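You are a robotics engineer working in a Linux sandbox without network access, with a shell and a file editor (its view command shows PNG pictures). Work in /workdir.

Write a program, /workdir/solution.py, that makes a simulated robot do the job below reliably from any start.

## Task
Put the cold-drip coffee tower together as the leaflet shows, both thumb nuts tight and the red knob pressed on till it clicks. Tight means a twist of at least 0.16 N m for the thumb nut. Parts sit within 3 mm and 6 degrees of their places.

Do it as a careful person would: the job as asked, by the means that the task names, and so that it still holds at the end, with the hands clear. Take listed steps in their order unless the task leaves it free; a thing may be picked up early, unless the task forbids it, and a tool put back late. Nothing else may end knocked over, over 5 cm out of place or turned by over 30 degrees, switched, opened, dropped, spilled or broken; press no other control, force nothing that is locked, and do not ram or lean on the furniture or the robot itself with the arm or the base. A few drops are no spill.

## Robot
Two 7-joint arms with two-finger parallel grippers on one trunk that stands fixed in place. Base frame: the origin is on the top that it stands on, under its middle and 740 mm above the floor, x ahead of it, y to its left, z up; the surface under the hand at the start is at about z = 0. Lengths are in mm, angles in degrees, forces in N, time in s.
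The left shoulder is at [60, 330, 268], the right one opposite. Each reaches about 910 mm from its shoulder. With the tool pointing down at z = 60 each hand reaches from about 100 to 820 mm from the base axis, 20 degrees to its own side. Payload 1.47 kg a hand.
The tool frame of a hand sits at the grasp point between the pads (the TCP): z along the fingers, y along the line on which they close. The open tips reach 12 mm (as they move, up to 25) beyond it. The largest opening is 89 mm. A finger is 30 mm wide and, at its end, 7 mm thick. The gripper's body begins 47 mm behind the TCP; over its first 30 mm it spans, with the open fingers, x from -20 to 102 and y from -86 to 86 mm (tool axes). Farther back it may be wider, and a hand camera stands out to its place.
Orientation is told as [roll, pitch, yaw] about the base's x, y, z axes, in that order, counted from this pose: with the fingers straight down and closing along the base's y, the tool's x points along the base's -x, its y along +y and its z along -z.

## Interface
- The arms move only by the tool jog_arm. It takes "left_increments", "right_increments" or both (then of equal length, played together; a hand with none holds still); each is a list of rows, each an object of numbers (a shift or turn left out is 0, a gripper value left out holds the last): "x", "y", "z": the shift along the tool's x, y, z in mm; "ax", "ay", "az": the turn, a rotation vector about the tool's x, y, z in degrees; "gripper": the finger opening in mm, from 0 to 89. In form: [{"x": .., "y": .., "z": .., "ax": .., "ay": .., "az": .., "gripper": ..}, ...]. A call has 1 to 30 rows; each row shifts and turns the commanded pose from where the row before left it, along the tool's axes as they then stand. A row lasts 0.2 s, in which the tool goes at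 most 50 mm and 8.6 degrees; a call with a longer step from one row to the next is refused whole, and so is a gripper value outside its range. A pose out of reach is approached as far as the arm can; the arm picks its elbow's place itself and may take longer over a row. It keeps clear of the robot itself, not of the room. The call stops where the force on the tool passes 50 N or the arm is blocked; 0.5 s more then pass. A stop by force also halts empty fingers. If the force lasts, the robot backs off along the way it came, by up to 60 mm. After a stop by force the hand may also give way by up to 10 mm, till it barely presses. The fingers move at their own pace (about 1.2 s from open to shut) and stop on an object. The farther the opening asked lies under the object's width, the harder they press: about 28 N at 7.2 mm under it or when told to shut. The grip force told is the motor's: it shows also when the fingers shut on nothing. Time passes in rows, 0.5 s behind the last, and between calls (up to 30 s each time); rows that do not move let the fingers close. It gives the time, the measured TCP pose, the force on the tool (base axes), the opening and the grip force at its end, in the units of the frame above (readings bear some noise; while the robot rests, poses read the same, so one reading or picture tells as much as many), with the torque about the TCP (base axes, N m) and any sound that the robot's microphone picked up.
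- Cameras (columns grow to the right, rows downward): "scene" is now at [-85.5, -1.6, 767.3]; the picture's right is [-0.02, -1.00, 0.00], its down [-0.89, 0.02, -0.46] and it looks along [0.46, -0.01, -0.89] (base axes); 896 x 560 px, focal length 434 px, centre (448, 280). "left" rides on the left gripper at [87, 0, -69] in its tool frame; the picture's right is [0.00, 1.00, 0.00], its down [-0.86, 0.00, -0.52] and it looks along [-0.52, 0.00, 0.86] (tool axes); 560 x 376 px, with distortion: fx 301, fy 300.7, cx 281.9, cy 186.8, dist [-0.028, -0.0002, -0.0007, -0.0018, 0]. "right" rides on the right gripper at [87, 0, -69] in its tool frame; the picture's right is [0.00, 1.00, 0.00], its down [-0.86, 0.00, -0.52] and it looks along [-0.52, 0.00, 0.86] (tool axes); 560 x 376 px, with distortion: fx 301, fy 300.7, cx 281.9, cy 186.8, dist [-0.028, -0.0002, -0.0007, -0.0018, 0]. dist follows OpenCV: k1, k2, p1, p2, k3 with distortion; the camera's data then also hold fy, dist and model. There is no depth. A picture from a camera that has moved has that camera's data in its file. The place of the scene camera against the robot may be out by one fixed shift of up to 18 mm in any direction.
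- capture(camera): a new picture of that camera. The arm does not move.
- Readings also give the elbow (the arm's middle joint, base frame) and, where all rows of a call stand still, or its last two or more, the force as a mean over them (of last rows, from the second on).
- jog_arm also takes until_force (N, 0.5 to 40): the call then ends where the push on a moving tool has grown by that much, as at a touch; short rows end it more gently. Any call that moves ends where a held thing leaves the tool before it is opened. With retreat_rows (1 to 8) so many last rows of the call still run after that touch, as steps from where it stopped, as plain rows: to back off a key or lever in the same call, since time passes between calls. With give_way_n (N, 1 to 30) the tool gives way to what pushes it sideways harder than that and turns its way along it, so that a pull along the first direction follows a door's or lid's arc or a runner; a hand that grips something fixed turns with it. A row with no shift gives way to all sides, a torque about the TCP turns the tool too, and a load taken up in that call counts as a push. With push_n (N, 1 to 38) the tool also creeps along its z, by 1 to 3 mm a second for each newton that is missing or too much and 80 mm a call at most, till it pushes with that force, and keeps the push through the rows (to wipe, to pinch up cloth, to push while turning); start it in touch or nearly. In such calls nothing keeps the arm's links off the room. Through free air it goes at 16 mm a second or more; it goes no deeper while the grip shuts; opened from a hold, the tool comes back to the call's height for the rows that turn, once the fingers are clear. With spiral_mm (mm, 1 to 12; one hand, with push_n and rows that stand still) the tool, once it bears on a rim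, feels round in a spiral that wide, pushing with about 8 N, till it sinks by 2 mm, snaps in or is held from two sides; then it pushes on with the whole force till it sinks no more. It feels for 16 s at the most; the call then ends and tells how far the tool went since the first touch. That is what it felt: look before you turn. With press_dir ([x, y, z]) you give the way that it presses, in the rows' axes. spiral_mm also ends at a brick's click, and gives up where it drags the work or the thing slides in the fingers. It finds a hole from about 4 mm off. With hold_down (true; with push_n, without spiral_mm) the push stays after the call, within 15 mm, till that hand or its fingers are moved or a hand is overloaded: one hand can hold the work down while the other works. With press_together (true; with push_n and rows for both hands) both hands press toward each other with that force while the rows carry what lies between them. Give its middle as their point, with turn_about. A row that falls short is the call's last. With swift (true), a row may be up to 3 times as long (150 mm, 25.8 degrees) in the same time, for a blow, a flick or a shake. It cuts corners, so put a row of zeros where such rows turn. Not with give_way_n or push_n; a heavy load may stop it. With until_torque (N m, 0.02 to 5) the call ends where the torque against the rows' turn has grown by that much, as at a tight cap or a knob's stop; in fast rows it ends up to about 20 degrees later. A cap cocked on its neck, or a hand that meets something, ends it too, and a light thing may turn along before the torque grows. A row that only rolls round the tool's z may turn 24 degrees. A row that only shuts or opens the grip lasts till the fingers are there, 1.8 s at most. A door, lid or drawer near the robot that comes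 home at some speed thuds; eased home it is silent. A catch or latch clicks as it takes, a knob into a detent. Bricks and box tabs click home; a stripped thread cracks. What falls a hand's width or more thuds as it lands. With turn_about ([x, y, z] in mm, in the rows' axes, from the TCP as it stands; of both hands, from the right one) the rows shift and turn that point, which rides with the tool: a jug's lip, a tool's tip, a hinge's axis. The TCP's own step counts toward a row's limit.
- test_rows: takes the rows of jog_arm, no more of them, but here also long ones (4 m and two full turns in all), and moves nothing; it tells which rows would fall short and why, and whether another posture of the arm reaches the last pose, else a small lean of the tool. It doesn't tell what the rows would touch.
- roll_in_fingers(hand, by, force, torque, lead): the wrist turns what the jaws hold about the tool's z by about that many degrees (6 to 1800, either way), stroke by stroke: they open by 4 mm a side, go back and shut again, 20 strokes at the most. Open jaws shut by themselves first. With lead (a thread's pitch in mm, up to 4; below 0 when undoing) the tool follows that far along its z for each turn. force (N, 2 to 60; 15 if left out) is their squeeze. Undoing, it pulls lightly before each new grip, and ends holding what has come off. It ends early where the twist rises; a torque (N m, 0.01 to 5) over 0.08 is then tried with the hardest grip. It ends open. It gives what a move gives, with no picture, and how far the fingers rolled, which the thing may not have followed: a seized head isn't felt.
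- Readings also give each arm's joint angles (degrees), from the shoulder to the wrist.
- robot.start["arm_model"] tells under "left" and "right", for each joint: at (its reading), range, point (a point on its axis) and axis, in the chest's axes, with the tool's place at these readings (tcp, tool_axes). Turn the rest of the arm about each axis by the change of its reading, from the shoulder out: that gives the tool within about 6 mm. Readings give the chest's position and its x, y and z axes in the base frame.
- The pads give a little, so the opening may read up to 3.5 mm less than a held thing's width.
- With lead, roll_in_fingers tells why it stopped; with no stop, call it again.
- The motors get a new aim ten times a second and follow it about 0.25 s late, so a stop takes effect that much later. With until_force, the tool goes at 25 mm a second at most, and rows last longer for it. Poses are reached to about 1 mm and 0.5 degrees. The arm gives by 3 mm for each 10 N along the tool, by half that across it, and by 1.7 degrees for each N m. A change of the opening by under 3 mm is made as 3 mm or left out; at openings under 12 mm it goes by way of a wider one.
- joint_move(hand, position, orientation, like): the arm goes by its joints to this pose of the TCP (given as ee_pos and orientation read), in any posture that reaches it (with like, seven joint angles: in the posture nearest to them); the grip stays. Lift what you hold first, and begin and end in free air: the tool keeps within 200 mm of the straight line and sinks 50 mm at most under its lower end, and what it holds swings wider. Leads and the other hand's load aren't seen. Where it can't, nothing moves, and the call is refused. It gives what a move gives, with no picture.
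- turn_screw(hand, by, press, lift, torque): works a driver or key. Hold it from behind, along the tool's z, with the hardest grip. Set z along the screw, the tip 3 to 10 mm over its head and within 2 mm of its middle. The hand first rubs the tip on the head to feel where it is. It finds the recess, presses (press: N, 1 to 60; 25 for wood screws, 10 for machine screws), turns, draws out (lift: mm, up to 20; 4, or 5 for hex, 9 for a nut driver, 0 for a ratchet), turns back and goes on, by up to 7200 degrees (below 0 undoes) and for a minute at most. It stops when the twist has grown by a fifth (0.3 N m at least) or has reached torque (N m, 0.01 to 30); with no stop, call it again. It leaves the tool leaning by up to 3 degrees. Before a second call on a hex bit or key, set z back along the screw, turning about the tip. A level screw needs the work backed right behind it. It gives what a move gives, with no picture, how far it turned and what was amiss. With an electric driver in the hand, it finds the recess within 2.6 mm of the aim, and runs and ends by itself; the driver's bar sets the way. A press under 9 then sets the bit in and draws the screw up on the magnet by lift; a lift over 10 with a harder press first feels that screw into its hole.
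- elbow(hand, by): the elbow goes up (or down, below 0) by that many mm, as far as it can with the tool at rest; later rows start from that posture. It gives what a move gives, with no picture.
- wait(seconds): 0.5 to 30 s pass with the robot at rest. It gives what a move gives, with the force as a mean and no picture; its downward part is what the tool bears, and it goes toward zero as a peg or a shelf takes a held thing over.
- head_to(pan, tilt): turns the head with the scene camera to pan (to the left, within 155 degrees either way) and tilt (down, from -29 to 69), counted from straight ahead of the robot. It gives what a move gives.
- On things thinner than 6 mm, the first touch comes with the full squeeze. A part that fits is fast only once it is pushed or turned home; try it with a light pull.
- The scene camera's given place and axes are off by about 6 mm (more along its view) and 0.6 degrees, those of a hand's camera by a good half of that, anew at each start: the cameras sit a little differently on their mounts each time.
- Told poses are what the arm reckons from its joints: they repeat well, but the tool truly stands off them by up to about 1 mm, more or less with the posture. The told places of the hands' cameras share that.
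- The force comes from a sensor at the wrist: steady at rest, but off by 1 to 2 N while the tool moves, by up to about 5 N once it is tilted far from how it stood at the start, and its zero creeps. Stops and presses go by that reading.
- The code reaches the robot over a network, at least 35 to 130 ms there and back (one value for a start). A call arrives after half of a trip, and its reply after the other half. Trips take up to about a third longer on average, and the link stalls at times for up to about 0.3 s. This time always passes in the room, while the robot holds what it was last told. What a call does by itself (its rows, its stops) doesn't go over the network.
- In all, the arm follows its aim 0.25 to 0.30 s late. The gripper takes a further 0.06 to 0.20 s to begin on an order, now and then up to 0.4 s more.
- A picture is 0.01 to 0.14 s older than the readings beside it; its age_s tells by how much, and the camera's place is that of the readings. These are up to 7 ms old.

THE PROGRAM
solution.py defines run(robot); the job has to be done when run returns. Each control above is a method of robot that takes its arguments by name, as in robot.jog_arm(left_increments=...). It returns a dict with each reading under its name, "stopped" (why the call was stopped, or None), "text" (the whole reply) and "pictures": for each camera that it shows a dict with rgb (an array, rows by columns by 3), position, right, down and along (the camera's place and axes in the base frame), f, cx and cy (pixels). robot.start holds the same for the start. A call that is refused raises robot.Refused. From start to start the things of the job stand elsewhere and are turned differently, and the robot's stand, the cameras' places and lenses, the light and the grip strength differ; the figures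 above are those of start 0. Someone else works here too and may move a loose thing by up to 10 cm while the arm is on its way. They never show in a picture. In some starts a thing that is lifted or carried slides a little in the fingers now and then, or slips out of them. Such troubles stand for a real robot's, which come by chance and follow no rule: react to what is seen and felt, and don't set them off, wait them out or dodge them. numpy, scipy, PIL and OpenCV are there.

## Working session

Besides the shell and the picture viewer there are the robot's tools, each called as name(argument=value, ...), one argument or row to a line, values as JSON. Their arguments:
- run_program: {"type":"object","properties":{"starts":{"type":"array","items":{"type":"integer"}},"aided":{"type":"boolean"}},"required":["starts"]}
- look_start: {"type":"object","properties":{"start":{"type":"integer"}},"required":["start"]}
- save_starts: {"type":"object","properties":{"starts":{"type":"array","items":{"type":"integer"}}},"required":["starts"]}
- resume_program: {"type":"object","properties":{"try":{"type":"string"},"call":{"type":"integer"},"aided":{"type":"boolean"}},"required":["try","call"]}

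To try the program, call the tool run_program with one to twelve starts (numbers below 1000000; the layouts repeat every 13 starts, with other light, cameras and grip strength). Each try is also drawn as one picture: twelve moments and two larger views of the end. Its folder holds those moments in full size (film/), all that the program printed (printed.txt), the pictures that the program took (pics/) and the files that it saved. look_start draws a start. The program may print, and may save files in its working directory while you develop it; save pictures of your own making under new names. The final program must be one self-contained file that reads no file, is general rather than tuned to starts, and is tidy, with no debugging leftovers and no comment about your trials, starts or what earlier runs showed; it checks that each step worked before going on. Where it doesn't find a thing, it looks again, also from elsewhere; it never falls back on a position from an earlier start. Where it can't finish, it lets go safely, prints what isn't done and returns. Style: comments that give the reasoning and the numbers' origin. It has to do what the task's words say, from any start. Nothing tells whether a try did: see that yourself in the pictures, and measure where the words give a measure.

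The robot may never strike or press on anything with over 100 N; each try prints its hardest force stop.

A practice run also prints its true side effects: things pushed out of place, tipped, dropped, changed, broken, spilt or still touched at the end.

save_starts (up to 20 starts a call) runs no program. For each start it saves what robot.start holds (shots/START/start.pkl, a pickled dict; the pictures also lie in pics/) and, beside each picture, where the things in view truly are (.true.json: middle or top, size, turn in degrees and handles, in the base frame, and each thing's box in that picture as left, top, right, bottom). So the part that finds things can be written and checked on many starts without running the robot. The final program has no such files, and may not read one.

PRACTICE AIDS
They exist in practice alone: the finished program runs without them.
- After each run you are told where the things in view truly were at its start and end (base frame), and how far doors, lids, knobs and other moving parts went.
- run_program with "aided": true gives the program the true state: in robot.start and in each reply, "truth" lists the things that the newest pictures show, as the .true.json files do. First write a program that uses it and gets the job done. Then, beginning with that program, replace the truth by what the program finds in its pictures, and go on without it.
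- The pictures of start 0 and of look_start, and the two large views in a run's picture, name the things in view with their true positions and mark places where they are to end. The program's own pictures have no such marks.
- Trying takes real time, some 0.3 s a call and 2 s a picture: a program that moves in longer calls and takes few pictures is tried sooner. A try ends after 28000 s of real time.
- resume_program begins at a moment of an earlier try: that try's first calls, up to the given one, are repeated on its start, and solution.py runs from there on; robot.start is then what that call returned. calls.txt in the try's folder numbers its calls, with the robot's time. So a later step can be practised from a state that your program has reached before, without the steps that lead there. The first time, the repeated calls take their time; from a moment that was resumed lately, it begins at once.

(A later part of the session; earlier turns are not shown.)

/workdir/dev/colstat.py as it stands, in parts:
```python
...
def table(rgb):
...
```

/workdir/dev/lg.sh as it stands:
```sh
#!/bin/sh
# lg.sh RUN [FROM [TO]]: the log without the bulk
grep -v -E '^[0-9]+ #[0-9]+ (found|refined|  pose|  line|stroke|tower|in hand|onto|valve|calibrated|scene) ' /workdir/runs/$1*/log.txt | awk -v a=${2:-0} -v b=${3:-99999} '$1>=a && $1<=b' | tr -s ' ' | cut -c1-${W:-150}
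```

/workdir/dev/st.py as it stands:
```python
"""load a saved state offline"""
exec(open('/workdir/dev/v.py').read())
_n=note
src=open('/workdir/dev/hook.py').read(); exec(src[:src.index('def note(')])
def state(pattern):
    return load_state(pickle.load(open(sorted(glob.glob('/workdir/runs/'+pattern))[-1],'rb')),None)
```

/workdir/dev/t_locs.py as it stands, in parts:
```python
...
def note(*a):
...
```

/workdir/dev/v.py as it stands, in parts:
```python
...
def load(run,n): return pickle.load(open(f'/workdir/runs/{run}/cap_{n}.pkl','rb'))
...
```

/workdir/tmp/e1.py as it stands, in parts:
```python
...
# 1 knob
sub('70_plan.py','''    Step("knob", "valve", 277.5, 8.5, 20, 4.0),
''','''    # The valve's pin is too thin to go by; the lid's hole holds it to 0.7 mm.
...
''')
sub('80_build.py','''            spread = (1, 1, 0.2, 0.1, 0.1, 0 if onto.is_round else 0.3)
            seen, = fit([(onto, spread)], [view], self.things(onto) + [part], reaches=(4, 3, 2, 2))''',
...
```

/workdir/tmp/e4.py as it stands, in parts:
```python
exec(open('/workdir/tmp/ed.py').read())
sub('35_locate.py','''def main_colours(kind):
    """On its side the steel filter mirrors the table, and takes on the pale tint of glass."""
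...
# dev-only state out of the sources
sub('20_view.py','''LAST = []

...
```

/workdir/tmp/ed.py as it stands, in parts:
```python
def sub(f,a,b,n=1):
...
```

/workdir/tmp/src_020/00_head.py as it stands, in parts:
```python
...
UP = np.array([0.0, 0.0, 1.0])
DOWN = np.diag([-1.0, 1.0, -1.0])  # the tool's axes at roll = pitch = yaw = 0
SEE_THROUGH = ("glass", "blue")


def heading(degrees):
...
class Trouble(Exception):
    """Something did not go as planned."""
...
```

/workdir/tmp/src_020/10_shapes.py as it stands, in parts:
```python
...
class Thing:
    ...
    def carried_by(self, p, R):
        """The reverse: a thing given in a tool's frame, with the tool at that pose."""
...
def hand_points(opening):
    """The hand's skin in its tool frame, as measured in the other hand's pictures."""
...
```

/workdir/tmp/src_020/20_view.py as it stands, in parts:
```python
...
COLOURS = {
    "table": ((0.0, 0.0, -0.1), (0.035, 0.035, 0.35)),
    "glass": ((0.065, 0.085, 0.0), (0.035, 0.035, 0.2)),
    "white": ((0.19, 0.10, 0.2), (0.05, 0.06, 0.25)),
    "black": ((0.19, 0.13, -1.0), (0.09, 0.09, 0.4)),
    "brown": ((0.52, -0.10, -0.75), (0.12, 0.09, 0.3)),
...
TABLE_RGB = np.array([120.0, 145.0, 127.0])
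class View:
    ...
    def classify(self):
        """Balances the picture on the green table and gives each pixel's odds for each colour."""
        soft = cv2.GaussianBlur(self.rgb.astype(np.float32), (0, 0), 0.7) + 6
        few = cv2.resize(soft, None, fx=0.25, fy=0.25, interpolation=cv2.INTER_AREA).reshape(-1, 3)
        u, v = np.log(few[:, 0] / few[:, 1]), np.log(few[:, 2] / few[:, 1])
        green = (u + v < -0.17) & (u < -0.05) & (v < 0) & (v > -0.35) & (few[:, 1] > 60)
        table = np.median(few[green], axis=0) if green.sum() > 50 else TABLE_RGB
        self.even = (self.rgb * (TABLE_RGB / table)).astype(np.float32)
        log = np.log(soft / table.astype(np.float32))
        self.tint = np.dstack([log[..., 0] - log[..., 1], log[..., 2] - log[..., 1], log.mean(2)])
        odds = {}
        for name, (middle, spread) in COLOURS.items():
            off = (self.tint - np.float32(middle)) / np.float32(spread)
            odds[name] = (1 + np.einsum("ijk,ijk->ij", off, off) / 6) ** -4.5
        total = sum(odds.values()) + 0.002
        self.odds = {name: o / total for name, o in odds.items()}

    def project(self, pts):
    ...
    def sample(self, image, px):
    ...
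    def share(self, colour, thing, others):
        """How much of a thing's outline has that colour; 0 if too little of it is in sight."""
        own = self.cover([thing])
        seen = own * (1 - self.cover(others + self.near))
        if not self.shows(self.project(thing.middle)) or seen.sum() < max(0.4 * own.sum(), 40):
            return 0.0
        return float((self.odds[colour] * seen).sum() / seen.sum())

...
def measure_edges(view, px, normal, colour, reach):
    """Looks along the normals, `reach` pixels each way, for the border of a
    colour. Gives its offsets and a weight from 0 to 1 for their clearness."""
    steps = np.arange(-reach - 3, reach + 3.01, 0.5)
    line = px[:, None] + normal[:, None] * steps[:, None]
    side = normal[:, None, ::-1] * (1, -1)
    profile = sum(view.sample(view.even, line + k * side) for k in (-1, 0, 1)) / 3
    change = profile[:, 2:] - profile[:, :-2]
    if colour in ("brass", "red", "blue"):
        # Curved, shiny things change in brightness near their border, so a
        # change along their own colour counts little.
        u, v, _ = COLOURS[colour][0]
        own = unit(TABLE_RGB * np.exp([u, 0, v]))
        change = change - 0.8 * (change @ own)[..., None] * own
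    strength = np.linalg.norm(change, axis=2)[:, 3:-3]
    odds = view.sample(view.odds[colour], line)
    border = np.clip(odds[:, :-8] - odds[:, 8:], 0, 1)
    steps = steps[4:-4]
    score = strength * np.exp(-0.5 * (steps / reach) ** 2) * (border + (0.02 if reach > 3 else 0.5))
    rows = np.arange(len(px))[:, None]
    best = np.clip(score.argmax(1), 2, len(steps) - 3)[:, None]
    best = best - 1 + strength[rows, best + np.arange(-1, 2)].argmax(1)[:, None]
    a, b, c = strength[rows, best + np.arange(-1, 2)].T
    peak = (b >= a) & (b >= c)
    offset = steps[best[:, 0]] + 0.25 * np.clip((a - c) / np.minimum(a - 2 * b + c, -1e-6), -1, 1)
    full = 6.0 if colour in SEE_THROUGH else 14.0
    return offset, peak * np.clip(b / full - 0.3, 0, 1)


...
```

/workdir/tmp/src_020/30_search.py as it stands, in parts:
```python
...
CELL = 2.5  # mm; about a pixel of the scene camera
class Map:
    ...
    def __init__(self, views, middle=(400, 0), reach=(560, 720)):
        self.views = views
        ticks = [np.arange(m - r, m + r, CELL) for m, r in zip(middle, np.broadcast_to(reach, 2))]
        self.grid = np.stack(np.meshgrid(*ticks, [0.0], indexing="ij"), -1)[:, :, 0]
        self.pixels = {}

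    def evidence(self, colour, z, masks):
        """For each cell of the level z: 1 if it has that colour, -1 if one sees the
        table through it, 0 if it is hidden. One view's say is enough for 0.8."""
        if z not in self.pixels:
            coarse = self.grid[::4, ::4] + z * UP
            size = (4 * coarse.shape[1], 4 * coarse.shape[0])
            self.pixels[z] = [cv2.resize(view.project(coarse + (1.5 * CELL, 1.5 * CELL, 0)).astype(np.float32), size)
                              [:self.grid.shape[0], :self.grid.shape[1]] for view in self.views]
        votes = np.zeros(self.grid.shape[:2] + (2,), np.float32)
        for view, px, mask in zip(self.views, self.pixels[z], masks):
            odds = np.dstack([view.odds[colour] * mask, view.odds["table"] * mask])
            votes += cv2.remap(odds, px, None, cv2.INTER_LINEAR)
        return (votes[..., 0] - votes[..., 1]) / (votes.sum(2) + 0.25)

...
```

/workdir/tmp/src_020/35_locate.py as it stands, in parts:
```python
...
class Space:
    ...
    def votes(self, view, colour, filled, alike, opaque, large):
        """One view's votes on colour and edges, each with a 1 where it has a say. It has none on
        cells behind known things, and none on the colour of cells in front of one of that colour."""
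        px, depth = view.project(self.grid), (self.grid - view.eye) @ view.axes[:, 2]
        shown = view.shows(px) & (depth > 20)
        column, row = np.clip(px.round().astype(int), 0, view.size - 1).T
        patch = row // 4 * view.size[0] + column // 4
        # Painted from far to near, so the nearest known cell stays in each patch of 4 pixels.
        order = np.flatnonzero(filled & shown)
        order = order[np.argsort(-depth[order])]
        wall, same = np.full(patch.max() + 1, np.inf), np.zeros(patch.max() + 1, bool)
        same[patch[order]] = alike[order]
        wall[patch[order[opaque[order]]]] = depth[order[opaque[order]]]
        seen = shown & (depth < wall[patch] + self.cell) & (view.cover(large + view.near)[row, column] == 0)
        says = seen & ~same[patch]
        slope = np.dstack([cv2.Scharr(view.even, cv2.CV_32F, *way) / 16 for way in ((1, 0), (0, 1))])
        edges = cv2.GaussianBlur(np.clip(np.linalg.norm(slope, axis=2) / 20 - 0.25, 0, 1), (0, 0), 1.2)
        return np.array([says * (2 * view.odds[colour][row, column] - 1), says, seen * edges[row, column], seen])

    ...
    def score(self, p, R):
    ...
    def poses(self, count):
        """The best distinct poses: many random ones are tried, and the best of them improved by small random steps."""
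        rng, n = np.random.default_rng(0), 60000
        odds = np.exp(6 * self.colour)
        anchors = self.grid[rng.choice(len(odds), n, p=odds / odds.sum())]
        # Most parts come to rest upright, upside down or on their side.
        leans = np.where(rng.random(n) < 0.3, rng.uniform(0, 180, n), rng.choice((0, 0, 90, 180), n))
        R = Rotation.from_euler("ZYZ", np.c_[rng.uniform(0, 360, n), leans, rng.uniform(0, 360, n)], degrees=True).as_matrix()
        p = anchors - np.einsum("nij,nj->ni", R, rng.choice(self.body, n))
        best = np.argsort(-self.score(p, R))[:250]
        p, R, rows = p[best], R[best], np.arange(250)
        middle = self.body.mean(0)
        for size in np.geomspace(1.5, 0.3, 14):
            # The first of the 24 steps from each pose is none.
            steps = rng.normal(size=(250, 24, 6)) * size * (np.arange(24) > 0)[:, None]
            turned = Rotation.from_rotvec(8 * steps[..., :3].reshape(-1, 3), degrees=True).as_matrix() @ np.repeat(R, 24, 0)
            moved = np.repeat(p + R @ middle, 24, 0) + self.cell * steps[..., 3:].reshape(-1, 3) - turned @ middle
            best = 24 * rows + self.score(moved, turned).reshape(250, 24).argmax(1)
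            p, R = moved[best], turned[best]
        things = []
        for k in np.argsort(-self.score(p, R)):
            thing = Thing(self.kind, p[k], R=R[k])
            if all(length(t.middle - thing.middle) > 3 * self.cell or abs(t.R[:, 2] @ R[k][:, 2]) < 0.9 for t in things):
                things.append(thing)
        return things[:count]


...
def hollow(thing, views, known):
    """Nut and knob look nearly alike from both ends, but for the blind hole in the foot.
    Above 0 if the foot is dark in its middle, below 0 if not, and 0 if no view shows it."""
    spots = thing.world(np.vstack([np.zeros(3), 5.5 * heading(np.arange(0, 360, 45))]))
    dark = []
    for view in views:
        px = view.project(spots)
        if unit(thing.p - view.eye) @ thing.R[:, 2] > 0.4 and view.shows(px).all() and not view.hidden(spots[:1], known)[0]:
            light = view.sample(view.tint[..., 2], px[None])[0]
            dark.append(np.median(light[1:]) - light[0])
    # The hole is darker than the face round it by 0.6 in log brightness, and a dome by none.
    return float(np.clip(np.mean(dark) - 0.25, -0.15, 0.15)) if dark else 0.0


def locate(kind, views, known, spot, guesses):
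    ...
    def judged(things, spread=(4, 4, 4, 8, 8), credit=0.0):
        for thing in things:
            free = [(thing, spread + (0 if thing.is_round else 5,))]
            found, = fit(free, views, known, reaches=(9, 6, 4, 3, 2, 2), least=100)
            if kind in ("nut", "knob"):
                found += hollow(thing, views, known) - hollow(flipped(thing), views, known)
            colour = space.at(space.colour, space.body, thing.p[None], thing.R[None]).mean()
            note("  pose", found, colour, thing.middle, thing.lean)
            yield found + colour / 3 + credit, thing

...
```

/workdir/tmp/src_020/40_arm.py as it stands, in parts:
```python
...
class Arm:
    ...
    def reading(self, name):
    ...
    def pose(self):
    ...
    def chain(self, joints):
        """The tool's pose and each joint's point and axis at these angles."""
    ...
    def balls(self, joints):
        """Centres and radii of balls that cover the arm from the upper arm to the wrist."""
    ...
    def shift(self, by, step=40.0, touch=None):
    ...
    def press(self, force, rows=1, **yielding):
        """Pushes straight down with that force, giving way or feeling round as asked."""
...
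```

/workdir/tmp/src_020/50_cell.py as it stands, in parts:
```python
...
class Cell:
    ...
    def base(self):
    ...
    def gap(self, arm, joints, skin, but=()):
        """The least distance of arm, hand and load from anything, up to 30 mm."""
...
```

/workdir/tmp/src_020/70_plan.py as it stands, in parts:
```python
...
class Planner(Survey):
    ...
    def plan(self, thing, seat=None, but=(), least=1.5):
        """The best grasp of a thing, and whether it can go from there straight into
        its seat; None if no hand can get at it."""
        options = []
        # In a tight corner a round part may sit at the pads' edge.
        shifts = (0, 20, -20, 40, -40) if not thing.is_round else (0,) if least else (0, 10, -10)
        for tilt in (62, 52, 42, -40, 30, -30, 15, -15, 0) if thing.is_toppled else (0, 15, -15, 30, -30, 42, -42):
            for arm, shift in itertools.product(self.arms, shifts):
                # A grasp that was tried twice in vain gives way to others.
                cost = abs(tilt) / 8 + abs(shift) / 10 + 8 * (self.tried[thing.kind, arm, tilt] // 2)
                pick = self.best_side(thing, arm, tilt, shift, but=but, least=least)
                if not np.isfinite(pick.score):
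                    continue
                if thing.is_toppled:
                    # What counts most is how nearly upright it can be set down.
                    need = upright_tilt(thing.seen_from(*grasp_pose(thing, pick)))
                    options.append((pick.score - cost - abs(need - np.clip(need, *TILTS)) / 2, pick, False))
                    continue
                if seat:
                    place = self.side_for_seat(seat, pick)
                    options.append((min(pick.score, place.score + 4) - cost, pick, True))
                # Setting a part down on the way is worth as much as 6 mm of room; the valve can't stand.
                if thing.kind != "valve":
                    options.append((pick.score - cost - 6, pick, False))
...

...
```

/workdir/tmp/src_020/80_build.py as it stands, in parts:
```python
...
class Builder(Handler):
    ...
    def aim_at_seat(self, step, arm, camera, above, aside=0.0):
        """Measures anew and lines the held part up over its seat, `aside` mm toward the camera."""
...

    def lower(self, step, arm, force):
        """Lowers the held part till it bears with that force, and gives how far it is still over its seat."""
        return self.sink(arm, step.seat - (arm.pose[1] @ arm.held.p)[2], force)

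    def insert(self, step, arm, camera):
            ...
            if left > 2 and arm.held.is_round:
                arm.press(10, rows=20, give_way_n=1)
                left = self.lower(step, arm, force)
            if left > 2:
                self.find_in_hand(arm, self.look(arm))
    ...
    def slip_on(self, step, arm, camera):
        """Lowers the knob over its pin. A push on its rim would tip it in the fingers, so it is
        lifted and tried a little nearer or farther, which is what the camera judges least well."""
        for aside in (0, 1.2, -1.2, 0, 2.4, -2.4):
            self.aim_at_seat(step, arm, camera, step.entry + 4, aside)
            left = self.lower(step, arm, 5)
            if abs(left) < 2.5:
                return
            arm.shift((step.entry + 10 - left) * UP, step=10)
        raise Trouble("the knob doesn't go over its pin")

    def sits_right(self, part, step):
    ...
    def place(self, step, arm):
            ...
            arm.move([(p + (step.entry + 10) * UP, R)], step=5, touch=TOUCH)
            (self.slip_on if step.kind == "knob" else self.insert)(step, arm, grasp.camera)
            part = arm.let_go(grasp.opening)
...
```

```bash
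cd /workdir; for r in 020_start201 020_start202 020_start196; do echo $r; python3 dev/wire.py $r "push_n': 10|until_force': (7|5)" | sed 's/.press_dir.*-> / PRESS /' | grep -B1 -A1 "PRESS" | grep -E "grip_width: 2[0-9]\.|^--" | sed 's/wrist_torque.*//' | cut -c1-170 | tail -11; done
```

```text
020_start201
--
jog_arm {'until_force': 7, 'right_increments': 13} -> t: 703.7 | ee_pos: [331.0, -108.7, 246.4] | orientation: [-0.1, -14.9, -139.9] | force: [0.6, 0.2, -0.4] | 
jog_arm {'push_n': 10,  PRESS t: 708.5 | ee_pos: [330.6, -108.9, 242.2] | orientation: [-0.1, -15.4, -139.9] | force: [1.5, -0.1, 9.2] | 
jog_arm {'until_force': 7, 'right_increments': 6} -> t: 710.3 | ee_pos: [330.3, -109.5, 242.1] | orientation: [-0.2, -15.2, -139.9] | force: [1.7, 1.6, -0.4] | 
jog_arm {'until_force': 7, 'right_increments': 12} -> t: 891.1 | ee_pos: [324.7, 1.1, 245.9] | orientation: [0.0, 0.0, -130.0] | force: [-0.2, -0.8, -0.2] | 
jog_arm {'push_n': 10,  PRESS t: 896.1 | ee_pos: [324.3, 1.4, 241.4] | orientation: [-0.1, 0.4, -129.9] | force: [-0.7, 0.2, 10.8] | 
jog_arm {'until_force': 7, 'right_increments': 6} -> t: 897.9 | ee_pos: [324.0, 1.3, 240.8] | orientation: [-0.2, 0.6, -129.9] | force: [2.7, 4.3, -2.7] | 
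020_start202
--
jog_arm {'until_force': 7, 'left_increments': 12} -> t: 709.2 | ee_pos: [324.4, -8.3, 243.5] | orientation: [-0.2, -0.1, 129.7] | force: [0.3, 0.3, 0.0] | 
jog_arm {'push_n': 10,  PRESS t: 714.2 | ee_pos: [324.3, -8.2, 243.4] | orientation: [-0.2, 0.3, 130.1] | force: [0.0, -0.3, 8.6] | 
jog_arm {'until_force': 7, 'left_increments': 8} -> t: 715.9 | ee_pos: [323.5, -8.6, 243.2] | orientation: [-0.1, 0.1, 130.0] | force: [0.9, -1.9, -0.8] | 
--
jog_arm {'until_force': 7, 'left_increments': 11} -> t: 732.8 | ee_pos: [322.2, -9.3, 243.3] | orientation: [-0.1, -0.8, 129.9] | force: [0.8, 0.6, -0.2] | 
jog_arm {'push_n': 10,  PRESS t: 737.7 | ee_pos: [322.2, -9.2, 243.2] | orientation: [-0.1, -0.6, 129.8] | force: [-0.2, 0.2, 10.0] | 
jog_arm {'until_force': 7, 'left_increments': 8} -> t: 739.5 | ee_pos: [322.2, -9.0, 242.7] | orientation: [-0.1, -0.4, 129.8] | force: [3.2, -2.7, -1.6] | 
jog_arm {'until_force': 7, 'right_increments': 13} -> t: 925.8 | ee_pos: [326.0, 108.8, 245.0] | orientation: [-0.2, -0.1, -119.9] | force: [0.1, -0.4, 0.0] | 
jog_arm {'push_n': 10,  PRESS t: 930.6 | ee_pos: [325.8, 108.8, 241.2] | orientation: [0.1, 0.4, -119.9] | force: [0.3, 0.5, 10.1] | 
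jog_arm {'until_force': 7, 'right_increments': 6} -> t: 932.5 | ee_pos: [325.8, 109.0, 240.4] | orientation: [0.1, 0.5, -119.9] | force: [0.5, 0.5, 0.7] | 
020_start196
jog_arm {'until_force': 7, 'left_increments': 12} -> t: 808.0 | ee_pos: [341.3, 44.7, 248.0] | orientation: [-0.1, -29.9, 135.0] | force: [0.1, -1.2, 0.4] | 
jog_arm {'push_n': 10,  PRESS t: 812.6 | ee_pos: [342.5, 43.6, 243.0] | orientation: [0.5, -30.7, 134.6] | force: [0.2, -0.6, 10.5] | 
jog_arm {'until_force': 7, 'left_increments': 6} -> t: 814.4 | ee_pos: [344.0, 42.6, 238.8] | orientation: [0.3, -30.7, 134.7] | force: [3.3, -2.5, 15.0] | 
--
jog_arm {'until_force': 7, 'right_increments': 12} -> t: 1239.7 | ee_pos: [331.4, 55.3, 245.8] | orientation: [0.0, 0.0, -125.0] | force: [1.5, -0.5, 1.0] | 
jog_arm {'push_n': 10,  PRESS t: 1244.4 | ee_pos: [331.8, 55.6, 245.4] | orientation: [0.0, 0.6, -124.9] | force: [1.2, 0.2, 10.1] | 
jog_arm {'until_force': 7, 'right_increments': 9} -> t: 1246.1 | ee_pos: [332.1, 55.2, 243.8] | orientation: [-0.1, 0.2, -125.1] | force: [1.5, -0.5, 0.8] | 
--
jog_arm {'until_force': 7, 'right_increments': 12} -> t: 1277.7 | ee_pos: [330.8, 56.0, 243.7] | orientation: [0.1, -0.3, -124.2] | force: [1.0, -0.6, 1.3] | 
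jog_arm {'push_n': 10,  PRESS t: 1282.3 | ee_pos: [331.0, 56.3, 243.7] | orientation: [0.1, 0.1, -124.2] | force: [1.0, -0.8, 9.7] | 
jog_arm {'until_force': 7, 'right_increments': 8} -> t: 1283.9 | ee_pos: [330.3, 55.6, 243.3] | orientation: [0.1, 0.2, -124.2] | force: [1.6, 0.0, 0.7] | 
```

```bash
cd /workdir; cat > tmp/e5.py <<'EOF'
exec(open('/workdir/tmp/ed.py').read())
# ---- memory
f='20_view.py'
sub(f,'''        self.even = (self.rgb * (TABLE_RGB / table)).astype(np.float32)
        log = np.log(soft / table.astype(np.float32))
        self.tint = np.dstack([log[..., 0] - log[..., 1], log[..., 2] - log[..., 1], log.mean(2)])
        odds = {}
        for name, (middle, spread) in COLOURS.items():
            off = (self.tint - np.float32(middle)) / np.float32(spread)
            odds[name] = (1 + np.einsum("ijk,ijk->ij", off, off) / 6) ** -4.5
        total = sum(odds.values()) + 0.002
        self.odds = {name: o / total for name, o in odds.items()}
''','''        self.balance = np.float32(TABLE_RGB / table)
        log = np.log(soft / table.astype(np.float32))
        tint = np.dstack([log[..., 0] - log[..., 1], log[..., 2] - log[..., 1], log.mean(2)])
        odds = {}
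        for name, (middle, spread) in COLOURS.items():
            off = (tint - np.float32(middle)) / np.float32(spread)
            odds[name] = (1 + np.einsum("ijk,ijk->ij", off, off) / 6) ** -4.5
        total = sum(odds.values()) + 0.002
        # Kept as bytes, for a search holds dozens of views at once.
        self.packed = {name: np.uint8(255 * o / total + 0.5) for name, o in odds.items()}

    def odds(self, colour):
        return self.packed[colour] / np.float32(255)

    def balanced(self):
        return self.rgb * self.balance
''')
sub(f,"(self.odds[colour] * seen)","(self.odds(colour) * seen)")
sub(f,'''    profile = sum(view.sample(view.even, line + k * side) for k in (-1, 0, 1)) / 3
''','''    picture = view.balanced()
    profile = sum(view.sample(picture, line + k * side) for k in (-1, 0, 1)) / 3
''')
sub(f,"view.sample(view.odds[colour], line)","view.sample(view.odds(colour), line)")
f='30_search.py'
sub(f,'''        self.pixels = {}
''','')
sub(f,'''        if z not in self.pixels:
            coarse = self.grid[::4, ::4] + z * UP
            size = (4 * coarse.shape[1], 4 * coarse.shape[0])
            self.pixels[z] = [cv2.resize(view.project(coarse + (1.5 * CELL, 1.5 * CELL, 0)).astype(np.float32), size)
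                              [:self.grid.shape[0], :self.grid.shape[1]] for view in self.views]
        votes = np.zeros(self.grid.shape[:2] + (2,), np.float32)
        for view, px, mask in zip(self.views, self.pixels[z], masks):
            odds = np.dstack([view.odds[colour] * mask, view.odds["table"] * mask])
            votes += cv2.remap(odds, px, None, cv2.INTER_LINEAR)
''','''        rows, columns = self.grid.shape[:2]
        # The middles of blocks of 4 by 4 cells are projected, and the rest is interpolated.
        coarse = self.grid[::4, ::4] + (1.5 * CELL, 1.5 * CELL, z)
        votes = np.zeros((rows, columns, 2), np.float32)
        for view, mask in zip(self.views, masks):
            px = cv2.resize(np.float32(view.project(coarse)), None, fx=4, fy=4)[:rows, :columns]
            odds = np.dstack([view.odds(colour) * mask, view.odds("table") * mask])
            votes += cv2.remap(odds, px, None, cv2.INTER_LINEAR)
''')
f='35_locate.py'
sub(f,"cv2.Scharr(view.even, cv2","cv2.Scharr(view.balanced(), cv2")
sub(f,"view.odds[colour][row, column]","view.odds(colour)[row, column]")
sub(f,"light = view.sample(view.tint[..., 2], px[None])[0]","light = np.log(view.sample(cv2.blur(view.balanced(), (2, 2)), px[None])[0] + 6).mean(1)".replace("cv2.blur(view.balanced(), (2, 2))","cv2.GaussianBlur(view.balanced(), (0, 0), 0.7)"))
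sub(f,'''        R = Rotation.from_euler("ZYZ", np.c_[rng.uniform(0, 360, n), leans, rng.uniform(0, 360, n)], degrees=True).as_matrix()
''','''        angles = np.c_[rng.uniform(0, 360, n), leans, rng.uniform(0, 360, n)]
        R = Rotation.from_euler("ZYZ", angles, degrees=True).as_matrix()
''')
sub(f,"best = np.argsort(-self.score(p, R))[:250]","best = np.argsort(-np.concatenate(list(map(self.score, np.split(p, 12), np.split(R, 12)))))[:250]")
sub('60_survey.py','view.odds["table"]','view.odds("table")')
# ---- nuts
f='80_build.py'
sub(f,'''    def lower(self, step, arm, force):
''','''    def ease_in(self, step, arm):
        """Pushes the held part down while the hand gives way to the chamfers, and gives how far it is over its seat."""
        arm.press(10, rows=20, give_way_n=1)
        note("eased", arm.held.carried_by(*arm.pose).p[2] - step.seat, arm.pose[0], arm.reading("force"))
        return arm.held.carried_by(*arm.pose).p[2] - step.seat

    def lower(self, step, arm, force):
''')
sub(f,'''                arm.press(10, rows=20, give_way_n=1)
                left = self.lower(step, arm, force)
''','''                left = self.ease_in(step, arm)
''')
sub(f,'''        """Lowers the knob over its pin. A push on its rim would tip it in the fingers, so it is
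        lifted and tried a little nearer or farther, which is what the camera judges least well."""
        for aside in (0, 1.2, -1.2, 0, 2.4, -2.4):
            self.aim_at_seat(step, arm, camera, step.entry + 4, aside)
            left = self.lower(step, arm, 5)
            if abs(left) < 2.5:
                return
            arm.shift((step.entry + 10 - left) * UP, step=10)
        raise Trouble("the knob doesn't go over its pin")
''','''        """Lowers a nut or the knob over its pin. A push on its rim would tip it in the fingers, so it
        is lifted and tried a little farther or nearer, which is what the camera judges least well."""
        for attempt, aside in enumerate((0, -1.2, 1.2, 0, -2.4, 2.4)):
            self.aim_at_seat(step, arm, camera, step.entry + 4, aside)
            left = self.lower(step, arm, 5)
            # A nut that stands under the post's flat top is on the chamfer, and will slide in.
            if step.kind == "nut" and left > 2.8 and (left < step.entry - 0.8 or attempt > 2):
                left = self.ease_in(step, arm)
            if abs(left) < 2.8:
                return
            arm.shift((step.entry + 10 - left) * UP, step=10)
        raise Trouble(f"the {step.kind} doesn't go over its pin")
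''')
sub(f,'''(self.slip_on if step.kind == "knob" else self.insert)''','''(self.slip_on if step.kind in BLIND else self.insert)''')
sub('35_locate.py','if kind in ("nut", "knob"):','if kind in BLIND:')
sub('00_head.py','''SEE_THROUGH = ("glass", "blue")
''','''SEE_THROUGH = ("glass", "blue")
BLIND = ("nut", "knob")  # small parts with a blind hole in the foot, which hides the pin that they go on
''')
sub('70_plan.py','''                if seat:
                    place =''','''                # Tilted far, the camera looks nearly level and can't judge how far off a pin is.
                if seat and (thing.kind not in BLIND or abs(tilt) <= 15):
                    place =''')
EOF
python3 tmp/e5.py; cat dev/t_locs.py | head -50; cat dev/t_search.py | head -40; cat dev/t_plan.py
```

```text
"""all recorded examinations: located pose against the truth"""
exec(open('/workdir/dev/v.py').read())
V=os.environ.get('V')
def note(*a):
    if V: print('     ',*[np.round(x,2) if not isinstance(x,str) else x for x in a])
cases=[]
for run in sorted(glob.glob('/workdir/runs/0*')):
    run=run.split('/')[-1]
    if run<'018' or not os.path.exists(f'/workdir/runs/{run}/log.txt'): continue
    for l in open(f'/workdir/runs/{run}/log.txt'):
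        m=re.match(r'\d+ #(\d+) located (\w+) \[([^]]*)\] (\d)',l)
        if m: cases.append((run,int(m[1]),m[2],np.array(m[3].split(),float),int(m[4])))
for c,(run,i,kind,spot,n) in enumerate(cases):
    if len(sys.argv)>1 and str(c) not in sys.argv[1:]: continue
    os_=[look(run,k) for k in range(i-n+1,i+1)]; o=os_[-1]; t0=time.time()
    known=o.tower+o.loose+[Thing('mast',(0,0,0)),Thing('column',(60,330,0)),Thing('column',(60,-330,0))]
    tr=[t for x in os_ for t in x.d['truth'] or [] if NAMES.get(t['name'])==kind and all(k.kind!=kind or length(k.middle-t['centre'])>10 for k in known)]
    s,t=locate(kind,[x.view for x in os_],known,spot,[])
    tr=min(tr,key=lambda x:length(x['centre']-t.middle)) if tr else None
    print(c,run[-3:],i,kind,'%.2f'%s,t.middle,'lean %.0f az %.0f'%(t.lean,bearing(t.R[:,2])),'| true',tr and (tr['centre'],tr['tilt'],tr['yaw']),'%.0fs'%(time.time()-t0),flush=True)
exec(open('/workdir/dev/v.py').read())
class Fake: pass
def data(s):
    run=f'008_start{s}'; sc=load(run,'park'); tr=[]
    r=Fake(); r.start=pickle.load(open(f'/workdir/shots/{s%13}/start.pkl','rb')); j=Job(r)
    def bodies(d,but=None):
        j.link.now.update({k:v for k,v in d['state'].items() if k!='pictures'}); return [b for a in j.arms if a.side!=but for b in a.body()]
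    scene=View(sc['pictures']['scene'],bodies(sc))
    ds={h:[load(run,f'{h}_{i}') for i in ('park',0,1,2,3,4,5,'mast')] for h in ('left','right')}
    for d in [sc]+ds['left']+ds['right']:
        for t in d['truth']:
            if not any(t['name']==u['name'] and length(np.subtract(t['centre'],u['centre']))<15 for u in tr): tr.append(t)
    vs={}
    for h in ds:
        vs[h]=[hview(d,h) for d in ds[h]]
        for v,d in zip(vs[h],ds[h]): v.near+=bodies(d,h)
    return j,scene,vs,truth_things(tr)
def err(t,T):
    c=[u for u in T if u.kind==t.kind]
    if not c: return '?'
    u=min(c,key=lambda u:length(u.p-t.p)); return '%.0f'%length(flat(u.p-t.p))+('' if t.is_round else '/%.0f'%wrap(u.yaw-t.yaw,360 if t.kind=='leaflet' else 180))
if __name__=='__main__':
  for s in map(int,sys.argv[1:]):
    j,scene,V,T=data(s); fixed=j.fixed
    t0=time.time(); m=Map([scene]); out=[]
    for k in ('leaflet','base'):
        q,t=m.best(k,fixed); out.append('%s %.2f %s'%(k,q,err(t,T)))
    b=[t for t in T if t.kind=='base'][0]; b=b.moved(b.p); views=[]
    for h,vs in V.items():
        mt=np.zeros(7); fit([(b,[10,10,.5,.2,.2,3])],vs[1:7],mount=mt,reaches=(16,12,8,5,3,2))
        for v in vs: v.correct(mt)
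        views+=vs
    mt=np.zeros(7); q=fit([(b,[0]*6)],[scene],mount=mt,reaches=(16,12,8,5,3,2)); out.append('scenecal %.2f %s'%(q[0],mt))
    print(s,', '.join(out),'%.0fs'%(time.time()-t0)); t0=time.time()
    m=Map([scene]+(views if os.environ.get('ALL') else [V['left'][0],V['right'][0]])); known=fixed+[b]; out=[]
    for k in ('leaflet','tank','walnut','beech','holder','lid','dish','funnel','cylinder','carafe','filter','knob','nut','nut'):
        q,t=m.best(k,known); known.append(t); q2,t2=m.best(k,known); out.append('%s %.2f(%.2f) %s'%(k[:4],q,q2,err(t,T)))
        if k=='holder':
            c=[Map(m.views,t.world((x,0,0))[:2],25).best('valve',[u for u in known if u is not t]) for x in (-40,40)]; c.sort(key=lambda c:-c[0]); known.append(c[0][1]); out.append('valve %.2f(%.2f) %s'%(c[0][0],c[1][0],err(c[0][1],T)))
    print('   ',', '.join(out),'%.0fs'%(time.time()-t0))
exec(open('/workdir/dev/v.py').read())
import json
class Fake: pass
for n in map(int,sys.argv[1:]):
    r=Fake(); r.start=pickle.load(open(f'/workdir/shots/{n}/start.pkl','rb')); j=Job(r)
    tr=[]
    for m in (n,n+13,n+26):
      for f in glob.glob(f'/workdir/shots/{m}/pics/*.true.json'):
        for t in json.load(open(f))['things']:
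            if not any(t['name']==s['name'] and length(np.subtract(t['centre'],s['centre']))<15 for s in tr): tr.append(t)
    ts=truth_things(tr); j.tower=[t for t in ts if t.kind=='base']; j.loose=[t for t in ts if t.kind!='base']
    for k,p in {1:('filter',(86,-7,0)),5:('carafe',(138,422,0)),9:('filter',(220,242,0)),7:('knob',(93,14,0))}.items():
        if k==n%13: j.loose.append(Thing(*p))
    j.outline_table(View(r.start['pictures']['scene']))
    def setarm(a,q):
        p,R=a.chain(q)[:2]; j.link.now[a.side+'_ee_pos']=p; j.link.now[a.side+'_orientation']=Rotation.from_matrix(R@DOWN).as_euler('xyz',degrees=True); j.link.now[a.side+'_joint angles']=q; a.aim=(p,R)
    for a in j.arms:
        setarm(a,a.solve(a.shoulder+(230,0,540),tool_axes(0)))
        a.swing=lambda q,a=a:setarm(a,q); a.go=lambda poses,a=a,**k:setarm(a,a.solve(*poses[-1]) if a.solve(*poses[-1]) is not None else a.reading('joint angles'))
    out=[]; t0=time.time()
    def pick(t,g):
        a=g.arm; w=j.way_to(t,g); j.travel(a,*w[-1]); a.held=between_pads(t.seen_from(*w[0])); j.loose.remove(t); a.grasp=g; j.link.now[a.side+'_grip_width']=g.width
        out.append('%s:%s%s%s %.0f'%(t.kind[:4],a.side[0],'' if not g.tilt else '(%d)'%g.tilt,'' if not g.shift else '[%d]'%g.shift,g.score))
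    def put_down(a,seat):
        spot,g=j.plan_rest(a,seat); p,R=rest_pose(a.held,spot,g); j.travel(a,*way_out(a.held.kind,p,R)[-1]); t=a.held.carried_by(p,R); a.held=None
        out[-1]+='->%d,%d,z%.0f(%d)lean%d'%(*t.p[:2],t.rims()[:,2].min(),g.tilt,t.lean)
        if t.lean>60 and t.kind not in('lid','dish','funnel'): j.loose.append(lie(t.kind,t.middle,bearing(t.R[:,2]),90))
        else: j.loose.append(Thing(t.kind,spot,t.yaw))
    def lie(kind,p,az,lean):
        t=Thing(kind,(0,0,0),R=turn_z(az)@turn((0,lean,0))); t.p=flat(p)-flat(t.middle); t.p[2]-=t.rims()[:,2].min(); return t
    if os.environ.get('TOP'):
        rng=np.random.default_rng(n+int(os.environ['TOP']))
    j.pick=pick; j.put_down=put_down
    j.choose_homes()
    for st in STEPS:
        j.tried.clear()
        try:
            if os.environ.get('TOP') and st.kind in WAISTS:
                t=next(t for t in j.loose if t.kind==st.kind); j.loose.remove(t)
                lean=180 if st.kind in('lid','dish','funnel') or (st.kind not in('filter','valve') and rng.random()<.2) else {'filter':101,'valve':97}.get(st.kind,90)
                for _ in range(100):
                    u=lie(st.kind,t.p+flat(rng.normal(size=3))*50,rng.uniform(0,360),lean)
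                    if min(o.distance(u.rims()).min() for o in j.things())>3: break
                j.loose.append(u)
            for _ in range(5):
                a=j.fetch(st)
                if a: break
            else: raise Trouble('loop')
            seat=j.seat_of(st); g=j.side_for_seat(seat,a.grasp); out[-1]+='/%.0f'%g.score
            p,R=j.pose_for(a,seat,g.camera); j.travel(a,p+j.over_tower(seat)*UP,R); a.held=None; a.go([(p+(j.over_tower(seat)+10)*UP,R)])
        except Trouble as e:
            out.append(st.kind+':'+str(e).upper())
            for a in j.arms: a.held=None
            j.loose=[t for t in j.loose if t.kind!=st.kind or st.kind=='nut' and t.stands]
        j.tower.append(j.seat_of(st))
    print(n,'%.0fs'%(time.time()-t0),', '.join(out),flush=True)
```

```bash
cd /workdir; sh dev/lg.sh 020_start196 640 | cut -c1-140
```

```text
643 #74 down True 3.88 [332.9 -60.1 245.7] [0.6 0.3 0.8]
649 #74 down True -0.62 [332.3 -61.1 241.2] [ 3.9 3.4 -1.9]
655 #75 check 0.76 [-58.61 -1.15 211.2 ] 0.59
751 #76 pull 0.00 True 136.68 [1.4 0.6 0.7] -0.07
755 #76 pulled [0.5 0.7 1. ] 0.28
758 #77 nut 0.66 0.21 [-58.03 -0. 205.99]
758 #77 STEP 8 0
758 #77 plan nut left [-30. 0. 24. 290. 44.] 8.47 True
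777 #79 hover 0.70 [ 89.54 225.7 -0. ] 0.00
786 #80 held 0.71 [ 3.82 -0.06 34.09] -30.10 23.90
788 #80 place [-30. 0. 24. 315. 36.] 7.89
808 #82 down True 5.05 [341.3 44.7 248. ] [ 0.1 -1.2 0.4]
814 #82 down False -3.95 [344. 42.6 238.8] [ 3.3 -2.5 15. ]
821 #83 check 0.11 [ 55.99 -3.72 210.9 ] 0.86
821 #83 TROUBLE the nut doesn't seem to sit right []
821 #83 STEP 8 1
849 #88 located nut [334.88 52.7 219.8 ] 4 1.1290629 [354.7 29.96 215.25] 176.92
894 #95 plan nut right [-40. 0. 24. 90. 44.] 9.32 False
929 #98 held 0.69 [ 3.19 0.12 13.5 ] 139.28 23.10
934 #98 rest [190. 0. 0.] [ 62. 0. 24. 120. 44.] 8.95 139.28
950 #99 down True -2.38 [200.8 -18.7 25.1] [ 0.6 3.4 -1.2]
952 #99 put down [194.28 -7.12 21.86] 77.33
955 #99 STEP 8 1
982 #101 located nut [189.92 0.4 20. ] 2 1.3541737 [186.06 3.77 11.47] 89.67
982 #101 plan nut right [-30. 0. 24. 101.88 44. ] 9.39 False
1000 #101 TROUBLE the right hand fell short []
1000 #101 STEP 8 2
1166 #126 TROUBLE the nut is nowhere to be seen []
1166 #126 STEP 8 3
1198 #134 plan nut right [ 0. 0. 24. 70. 44.] 9.68 True
1211 #136 hover 0.46 [186.2 3.13 0.01] -0.00
1220 #137 held 0.34 [-0.81 0.09 29.27] -0.10 24.40
1223 #137 place [ 0. 0. 24. 55. 36.] 7.75
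1240 #139 down True 5.03 [331.4 55.3 245.8] [ 1.5 -0.5 1. ]
1246 #139 down True 3.02 [332.1 55.2 243.8] [ 1.5 -0.5 0.8]
1249 #140 down True 3.03 [331.2 54.6 243.8] [ 1. -0.9 1.1]
1268 #140 down True 2.82 [327.5 54.7 243.6] [ 1.5 -0.4 0.8]
1278 #141 down True 2.93 [330.8 56. 243.7] [ 1. -0.6 1.3]
1284 #141 down True 2.53 [330.3 55.6 243.3] [1.6 0. 0.7]
1287 #142 down True 2.54 [330.4 55.6 243.3] [ 0.9 -0.6 1.5]
1304 #142 down False -3.77 [327.6 60.8 237. ] [-0.4 -1.5 7.2]
1311 #143 check 0.11 [ 63.28 4.54 211.76] 0.39
1311 #143 TROUBLE the nut doesn't seem to sit right []
1311 #143 STEP 8 4
1344 #148 located nut [325.88 59.55 220.66] 4 0.62653 [354.06 11.16 178.02] 92.97
1378 #152 located nut [354.06 11.16 178.02] 4 0.4087195 [344.67 -3.65 164.63] 180.00
1447 #163 located nut [331.57 -3.64 223.79] 4 0.37529728 [341.78 -11.29 164.57] 0.00
1591 #181 located nut [ 95.36 227.16 11.9 ] 3 0.92672855 [ 93.56 226.92 10.59] 89.13
1591 #181 TROUBLE no hand can get at the nut []
1591 #181 STEP 8 5
1675 #192 located nut [ 93.56 226.92 20. ] 3 0.96002287 [ 93.23 227.13 10.07] 86.75
1675 #192 TROUBLE no hand can get at the nut []
1675 #192 END cpu 320.87
```

```bash
cd /workdir; grep -h -o "[^|]*other arm[^|]*" runs/0*/wire.txt | sort | uniq -c | sort -rn | head; grep -l "other arm" runs/0*/wire.txt; grep -n "other arm" runs/020_start196/wire.txt | cut -c1-1200 | head -4
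```

```text
      2  right hand out of reach, approached as far as the arm can: row 1 (row 1: the arm would meet the other arm; short by 10.0 mm and 0.0 degrees) 
      1  right hand out of reach, approached as far as the arm can: row 4 (row 4: the arm would meet the other arm; short by 9.0 mm and 0.0 degrees) 
runs/020_start196/wire.txt
551:jog_arm {'right_increments': 5} -> t: 998.7 | left_ee_pos: [208.3, 506.6, 539.9] | left_orientation: [0.0, -0.1, -129.9] | left_force: [-0.2, -0.4, 0.3] | left_wrist_torque: [0.07, -0.03, -0.02] | left_grip_width: 88.8 | left_gripper_force: 0.0 | left_joint angles: [-50.9, -30.2, 0.4, 90.0, 0.2, 120.3, -0.3] | left_elbow: [-4.1, 250.0, 548.0] | right_ee_pos: [174.0, 46.5, 112.0] | right_orientation: [0.2, -30.0, -78.2] | right_force: [1.4, -0.3, 1.3] | right_wrist_torque: [0.14, 0.19, -0.1] | right_grip_width: 88.8 | right_gripper_force: 0.1 | right_joint angles: [76.1, 16.3, 3.7, 115.9, -12.3, 76.3, -15.9] | right_elbow: [89.1, -199.9, 534.2] | right hand out of reach, approached as far as the arm can: row 4 (row 4: the arm would meet the other arm; short by 9.0 mm and 0.0 degrees) | right joints allow a turn about the tool's z of: [200.0, -160.0] | chest position: [0.0, 0.0, 267.9] | chest axes: [[1.0, 0.0, 0.0], [0.0, 1.0, 0.0], [0.0, 0.0, 1.0]] | head pan, tilt: [-0.1, 62.0]
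552:jog_arm {'right_increments': 2} -> t: 999.5 | left_ee_pos: [208.3, 506.6, 539.9] | left_orientation: [0.0, -0.1, -129.9] | left_force: [-0.2, -0.6, 0.1] | left_wrist_torque: [0.1, -0.03, -0.02] | left_grip_width: 88.8 | left_gripper_force: 0.0 | left_joint angles: [-50.9, -30.2, 0.4, 90.0, 0.2, 120.3, -0.3] | left_elbow: [-4.1, 250.0, 548.0] | right_ee_pos: [174.1, 46.6, 112.1] | right_orientation: [0.2, -30.0, -78.2] | right_force: [1.5, -0.3, 1.3] | right_wrist_torque: [0.14, 0.2, -0.11] | right_grip_width: 88.8 | right_gripper_force: 0.0 | right_joint angles: [76.1, 16.3, 3.7, 115.9, -12.3, 76.3, -15.9] | right_elbow: [89.2, -200.1, 534.9] | right hand out of reach, approached as far as the arm can: row 1 (row 1: the arm would meet the other arm; short by 10.0 mm and 0.0 degrees) | right joints allow a turn about the tool's z of: [200.0, -160.0] | chest position: [0.0, 0.0, 267.9] | chest axes: [[1.0, 0.0, 0.0], [0.0, 1.0, 0.0], [0.0, 0.0, 1.0]] | head pan, tilt: [-0.1, 62.0]
553:jog_arm {'right_increments': 2} -> t: 1000.4 | left_ee_pos: [208.3, 506.6, 539.9] | left_orientation: [0.0, -0.1, -129.9] | left_force: [-0.1, -0.6, 0.0] | left_wrist_torque: [0.11, -0.01, -0.02] | left_grip_width: 88.8 | left_gripper_force: 0.0 | left_joint angles: [-50.9, -30.2, 0.4, 90.0, 0.2, 120.3, -0.3] | left_elbow: [-4.1, 250.0, 548.0] | right_ee_pos: [174.1, 46.6, 112.1] | right_orientation: [0.2, -30.0, -78.2] | right_force: [1.5, -0.3, 1.2] | right_wrist_torque: [0.14, 0.2, -0.11] | right_grip_width: 88.8 | right_gripper_force: 0.0 | right_joint angles: [76.1, 16.3, 3.7, 115.9, -12.3, 76.3, -15.9] | right_elbow: [89.2, -200.1, 534.9] | right hand out of reach, approached as far as the arm can: row 1 (row 1: the arm would meet the other arm; short by 10.0 mm and 0.0 degrees) | right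 joints allow a turn about the tool's z of: [200.0, -160.0] | chest position: [0.0, 0.0, 267.9] | chest axes: [[1.0, 0.0, 0.0], [0.0, 1.0, 0.0], [0.0, 0.0, 1.0]] | head pan, tilt: [-0.1, 62.0]
```

```bash
cd /workdir; cat > tmp/a.py <<'EOF'
exec(open('/workdir/dev/st.py').read())
j=state('020_start196/state_08t2*')
a=j.arms[1]; q=np.array([76.1, 16.3, 3.7, 115.9, -12.3, 76.3, -15.9])
p,R,pts,ax=a.chain(q); print(p,pts)
c,r=a.balls(q); th,sz=j.arms[0].parked
D=np.linalg.norm(c[:,None]-th,axis=2)-r[:,None]-sz; i,k=np.unravel_index(D.argmin(),D.shape); print(D.min(),i,k,c[i],th[k])
sk=p+hand_points(89)@R.T
D=np.linalg.norm(sk[:,None]-th,axis=2)-sz; i,k=np.unravel_index(D.argmin(),D.shape); print(D.min(),i,k,sk[i],th[k],hand_points(89)[i])
print(j.arms[0].chain(j.arms[0].home)[2])
print(j.gap(a,q,hand_points(89)))
print(j.base.p, j.base.yaw)
EOF
python3 tmp/a.py
```

```text
[174.03  46.75 111.73] [[  59.93 -330.01  267.9 ]
 [  59.93 -330.01  267.9 ]
 [  79.68 -250.13  549.11]
 [  88.54 -200.5   534.42]
 [ 140.36  100.98  361.99]
 [ 140.36  100.98  361.99]
 [ 158.2   119.84  241.52]]
101.21079281155892 13 2 [140.36 100.98 361.99] [ 33.64 298.52 379.66]
98.24325518053556 5346 19 [129.56 190.41 143.06] [ 60.07 329.99 180.  ] [ 114.  -14. -102.]
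[[ 60.07 329.99 267.9 ]
 [ 60.07 329.99 267.9 ]
 [-35.12 216.55 520.76]
 [ -6.   251.31 547.29]
 [159.09 448.05 786.77]
 [159.09 448.05 786.77]
 [207.94 506.16 689.8 ]]
16.210792811558917
[331.95  -3.3    0.  ] 90.93260537312658
```

```bash
cd /workdir; cat > tmp/a.py <<'EOF'
exec(open('/workdir/dev/v.py').read())
for i in list(range(78,193,1)):
    d=pickle.load(open(f'/workdir/runs/020_start196/look_{i:03d}.pkl','rb'))
    s=[(t['centre'],t['tilt']) for t in d['truth'] or [] if t['name']=='thumb nut' and t['centre'][1]>-40]
    if s and i%3==0: print(i,round(d['state']['t']),s)
EOF
python3 tmp/a.py
```

```text
78 777 [([90.0, 225.0, 9.0], 0)]
81 795 [([332.0, 54.0, 251.0], 0)]
84 825 [([355.0, 30.0, 215.0], 180)]
87 841 [([355.0, 30.0, 215.0], 180)]
90 862 [([355.0, 30.0, 215.0], 180)]
93 874 [([355.0, 30.0, 215.0], 180)]
96 920 [([355.0, 30.0, 215.0], 180)]
102 1009 [([186.0, 4.0, 12.0], 90)]
105 1012 [([186.0, 4.0, 12.0], 90)]
108 1035 [([186.0, 4.0, 12.0], 90)]
111 1057 [([186.0, 4.0, 12.0], 90)]
114 1066 [([186.0, 4.0, 12.0], 90)]
117 1084 [([186.0, 4.0, 12.0], 90)]
120 1108 [([186.0, 4.0, 12.0], 90)]
123 1133 [([186.0, 4.0, 12.0], 90)]
126 1163 [([186.0, 4.0, 12.0], 90)]
129 1168 [([186.0, 4.0, 12.0], 90)]
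132 1179 [([186.0, 4.0, 12.0], 90)]
135 1211 [([186.0, 4.0, 12.0], 90)]
138 1229 [([332.0, 56.0, 254.0], 90)]
141 1270 [([326.0, 54.0, 236.0], 90)]
144 1317 [([95.0, 226.0, 12.0], 90)]
147 1333 [([95.0, 226.0, 12.0], 90)]
150 1366 [([95.0, 226.0, 12.0], 90)]
153 1378 [([95.0, 226.0, 12.0], 90)]
156 1399 [([95.0, 226.0, 12.0], 90)]
159 1416 [([95.0, 226.0, 12.0], 90)]
162 1439 [([95.0, 226.0, 12.0], 90)]
165 1460 [([95.0, 226.0, 12.0], 90)]
168 1472 [([95.0, 226.0, 12.0], 90)]
171 1495 [([95.0, 226.0, 12.0], 90)]
174 1514 [([95.0, 226.0, 12.0], 90)]
177 1539 [([95.0, 226.0, 12.0], 90)]
180 1575 [([95.0, 226.0, 12.0], 90)]
183 1591 [([95.0, 226.0, 12.0], 90)]
186 1614 [([95.0, 226.0, 12.0], 90)]
189 1632 [([95.0, 226.0, 12.0], 90)]
192 1671 [([95.0, 226.0, 12.0], 90)]
```

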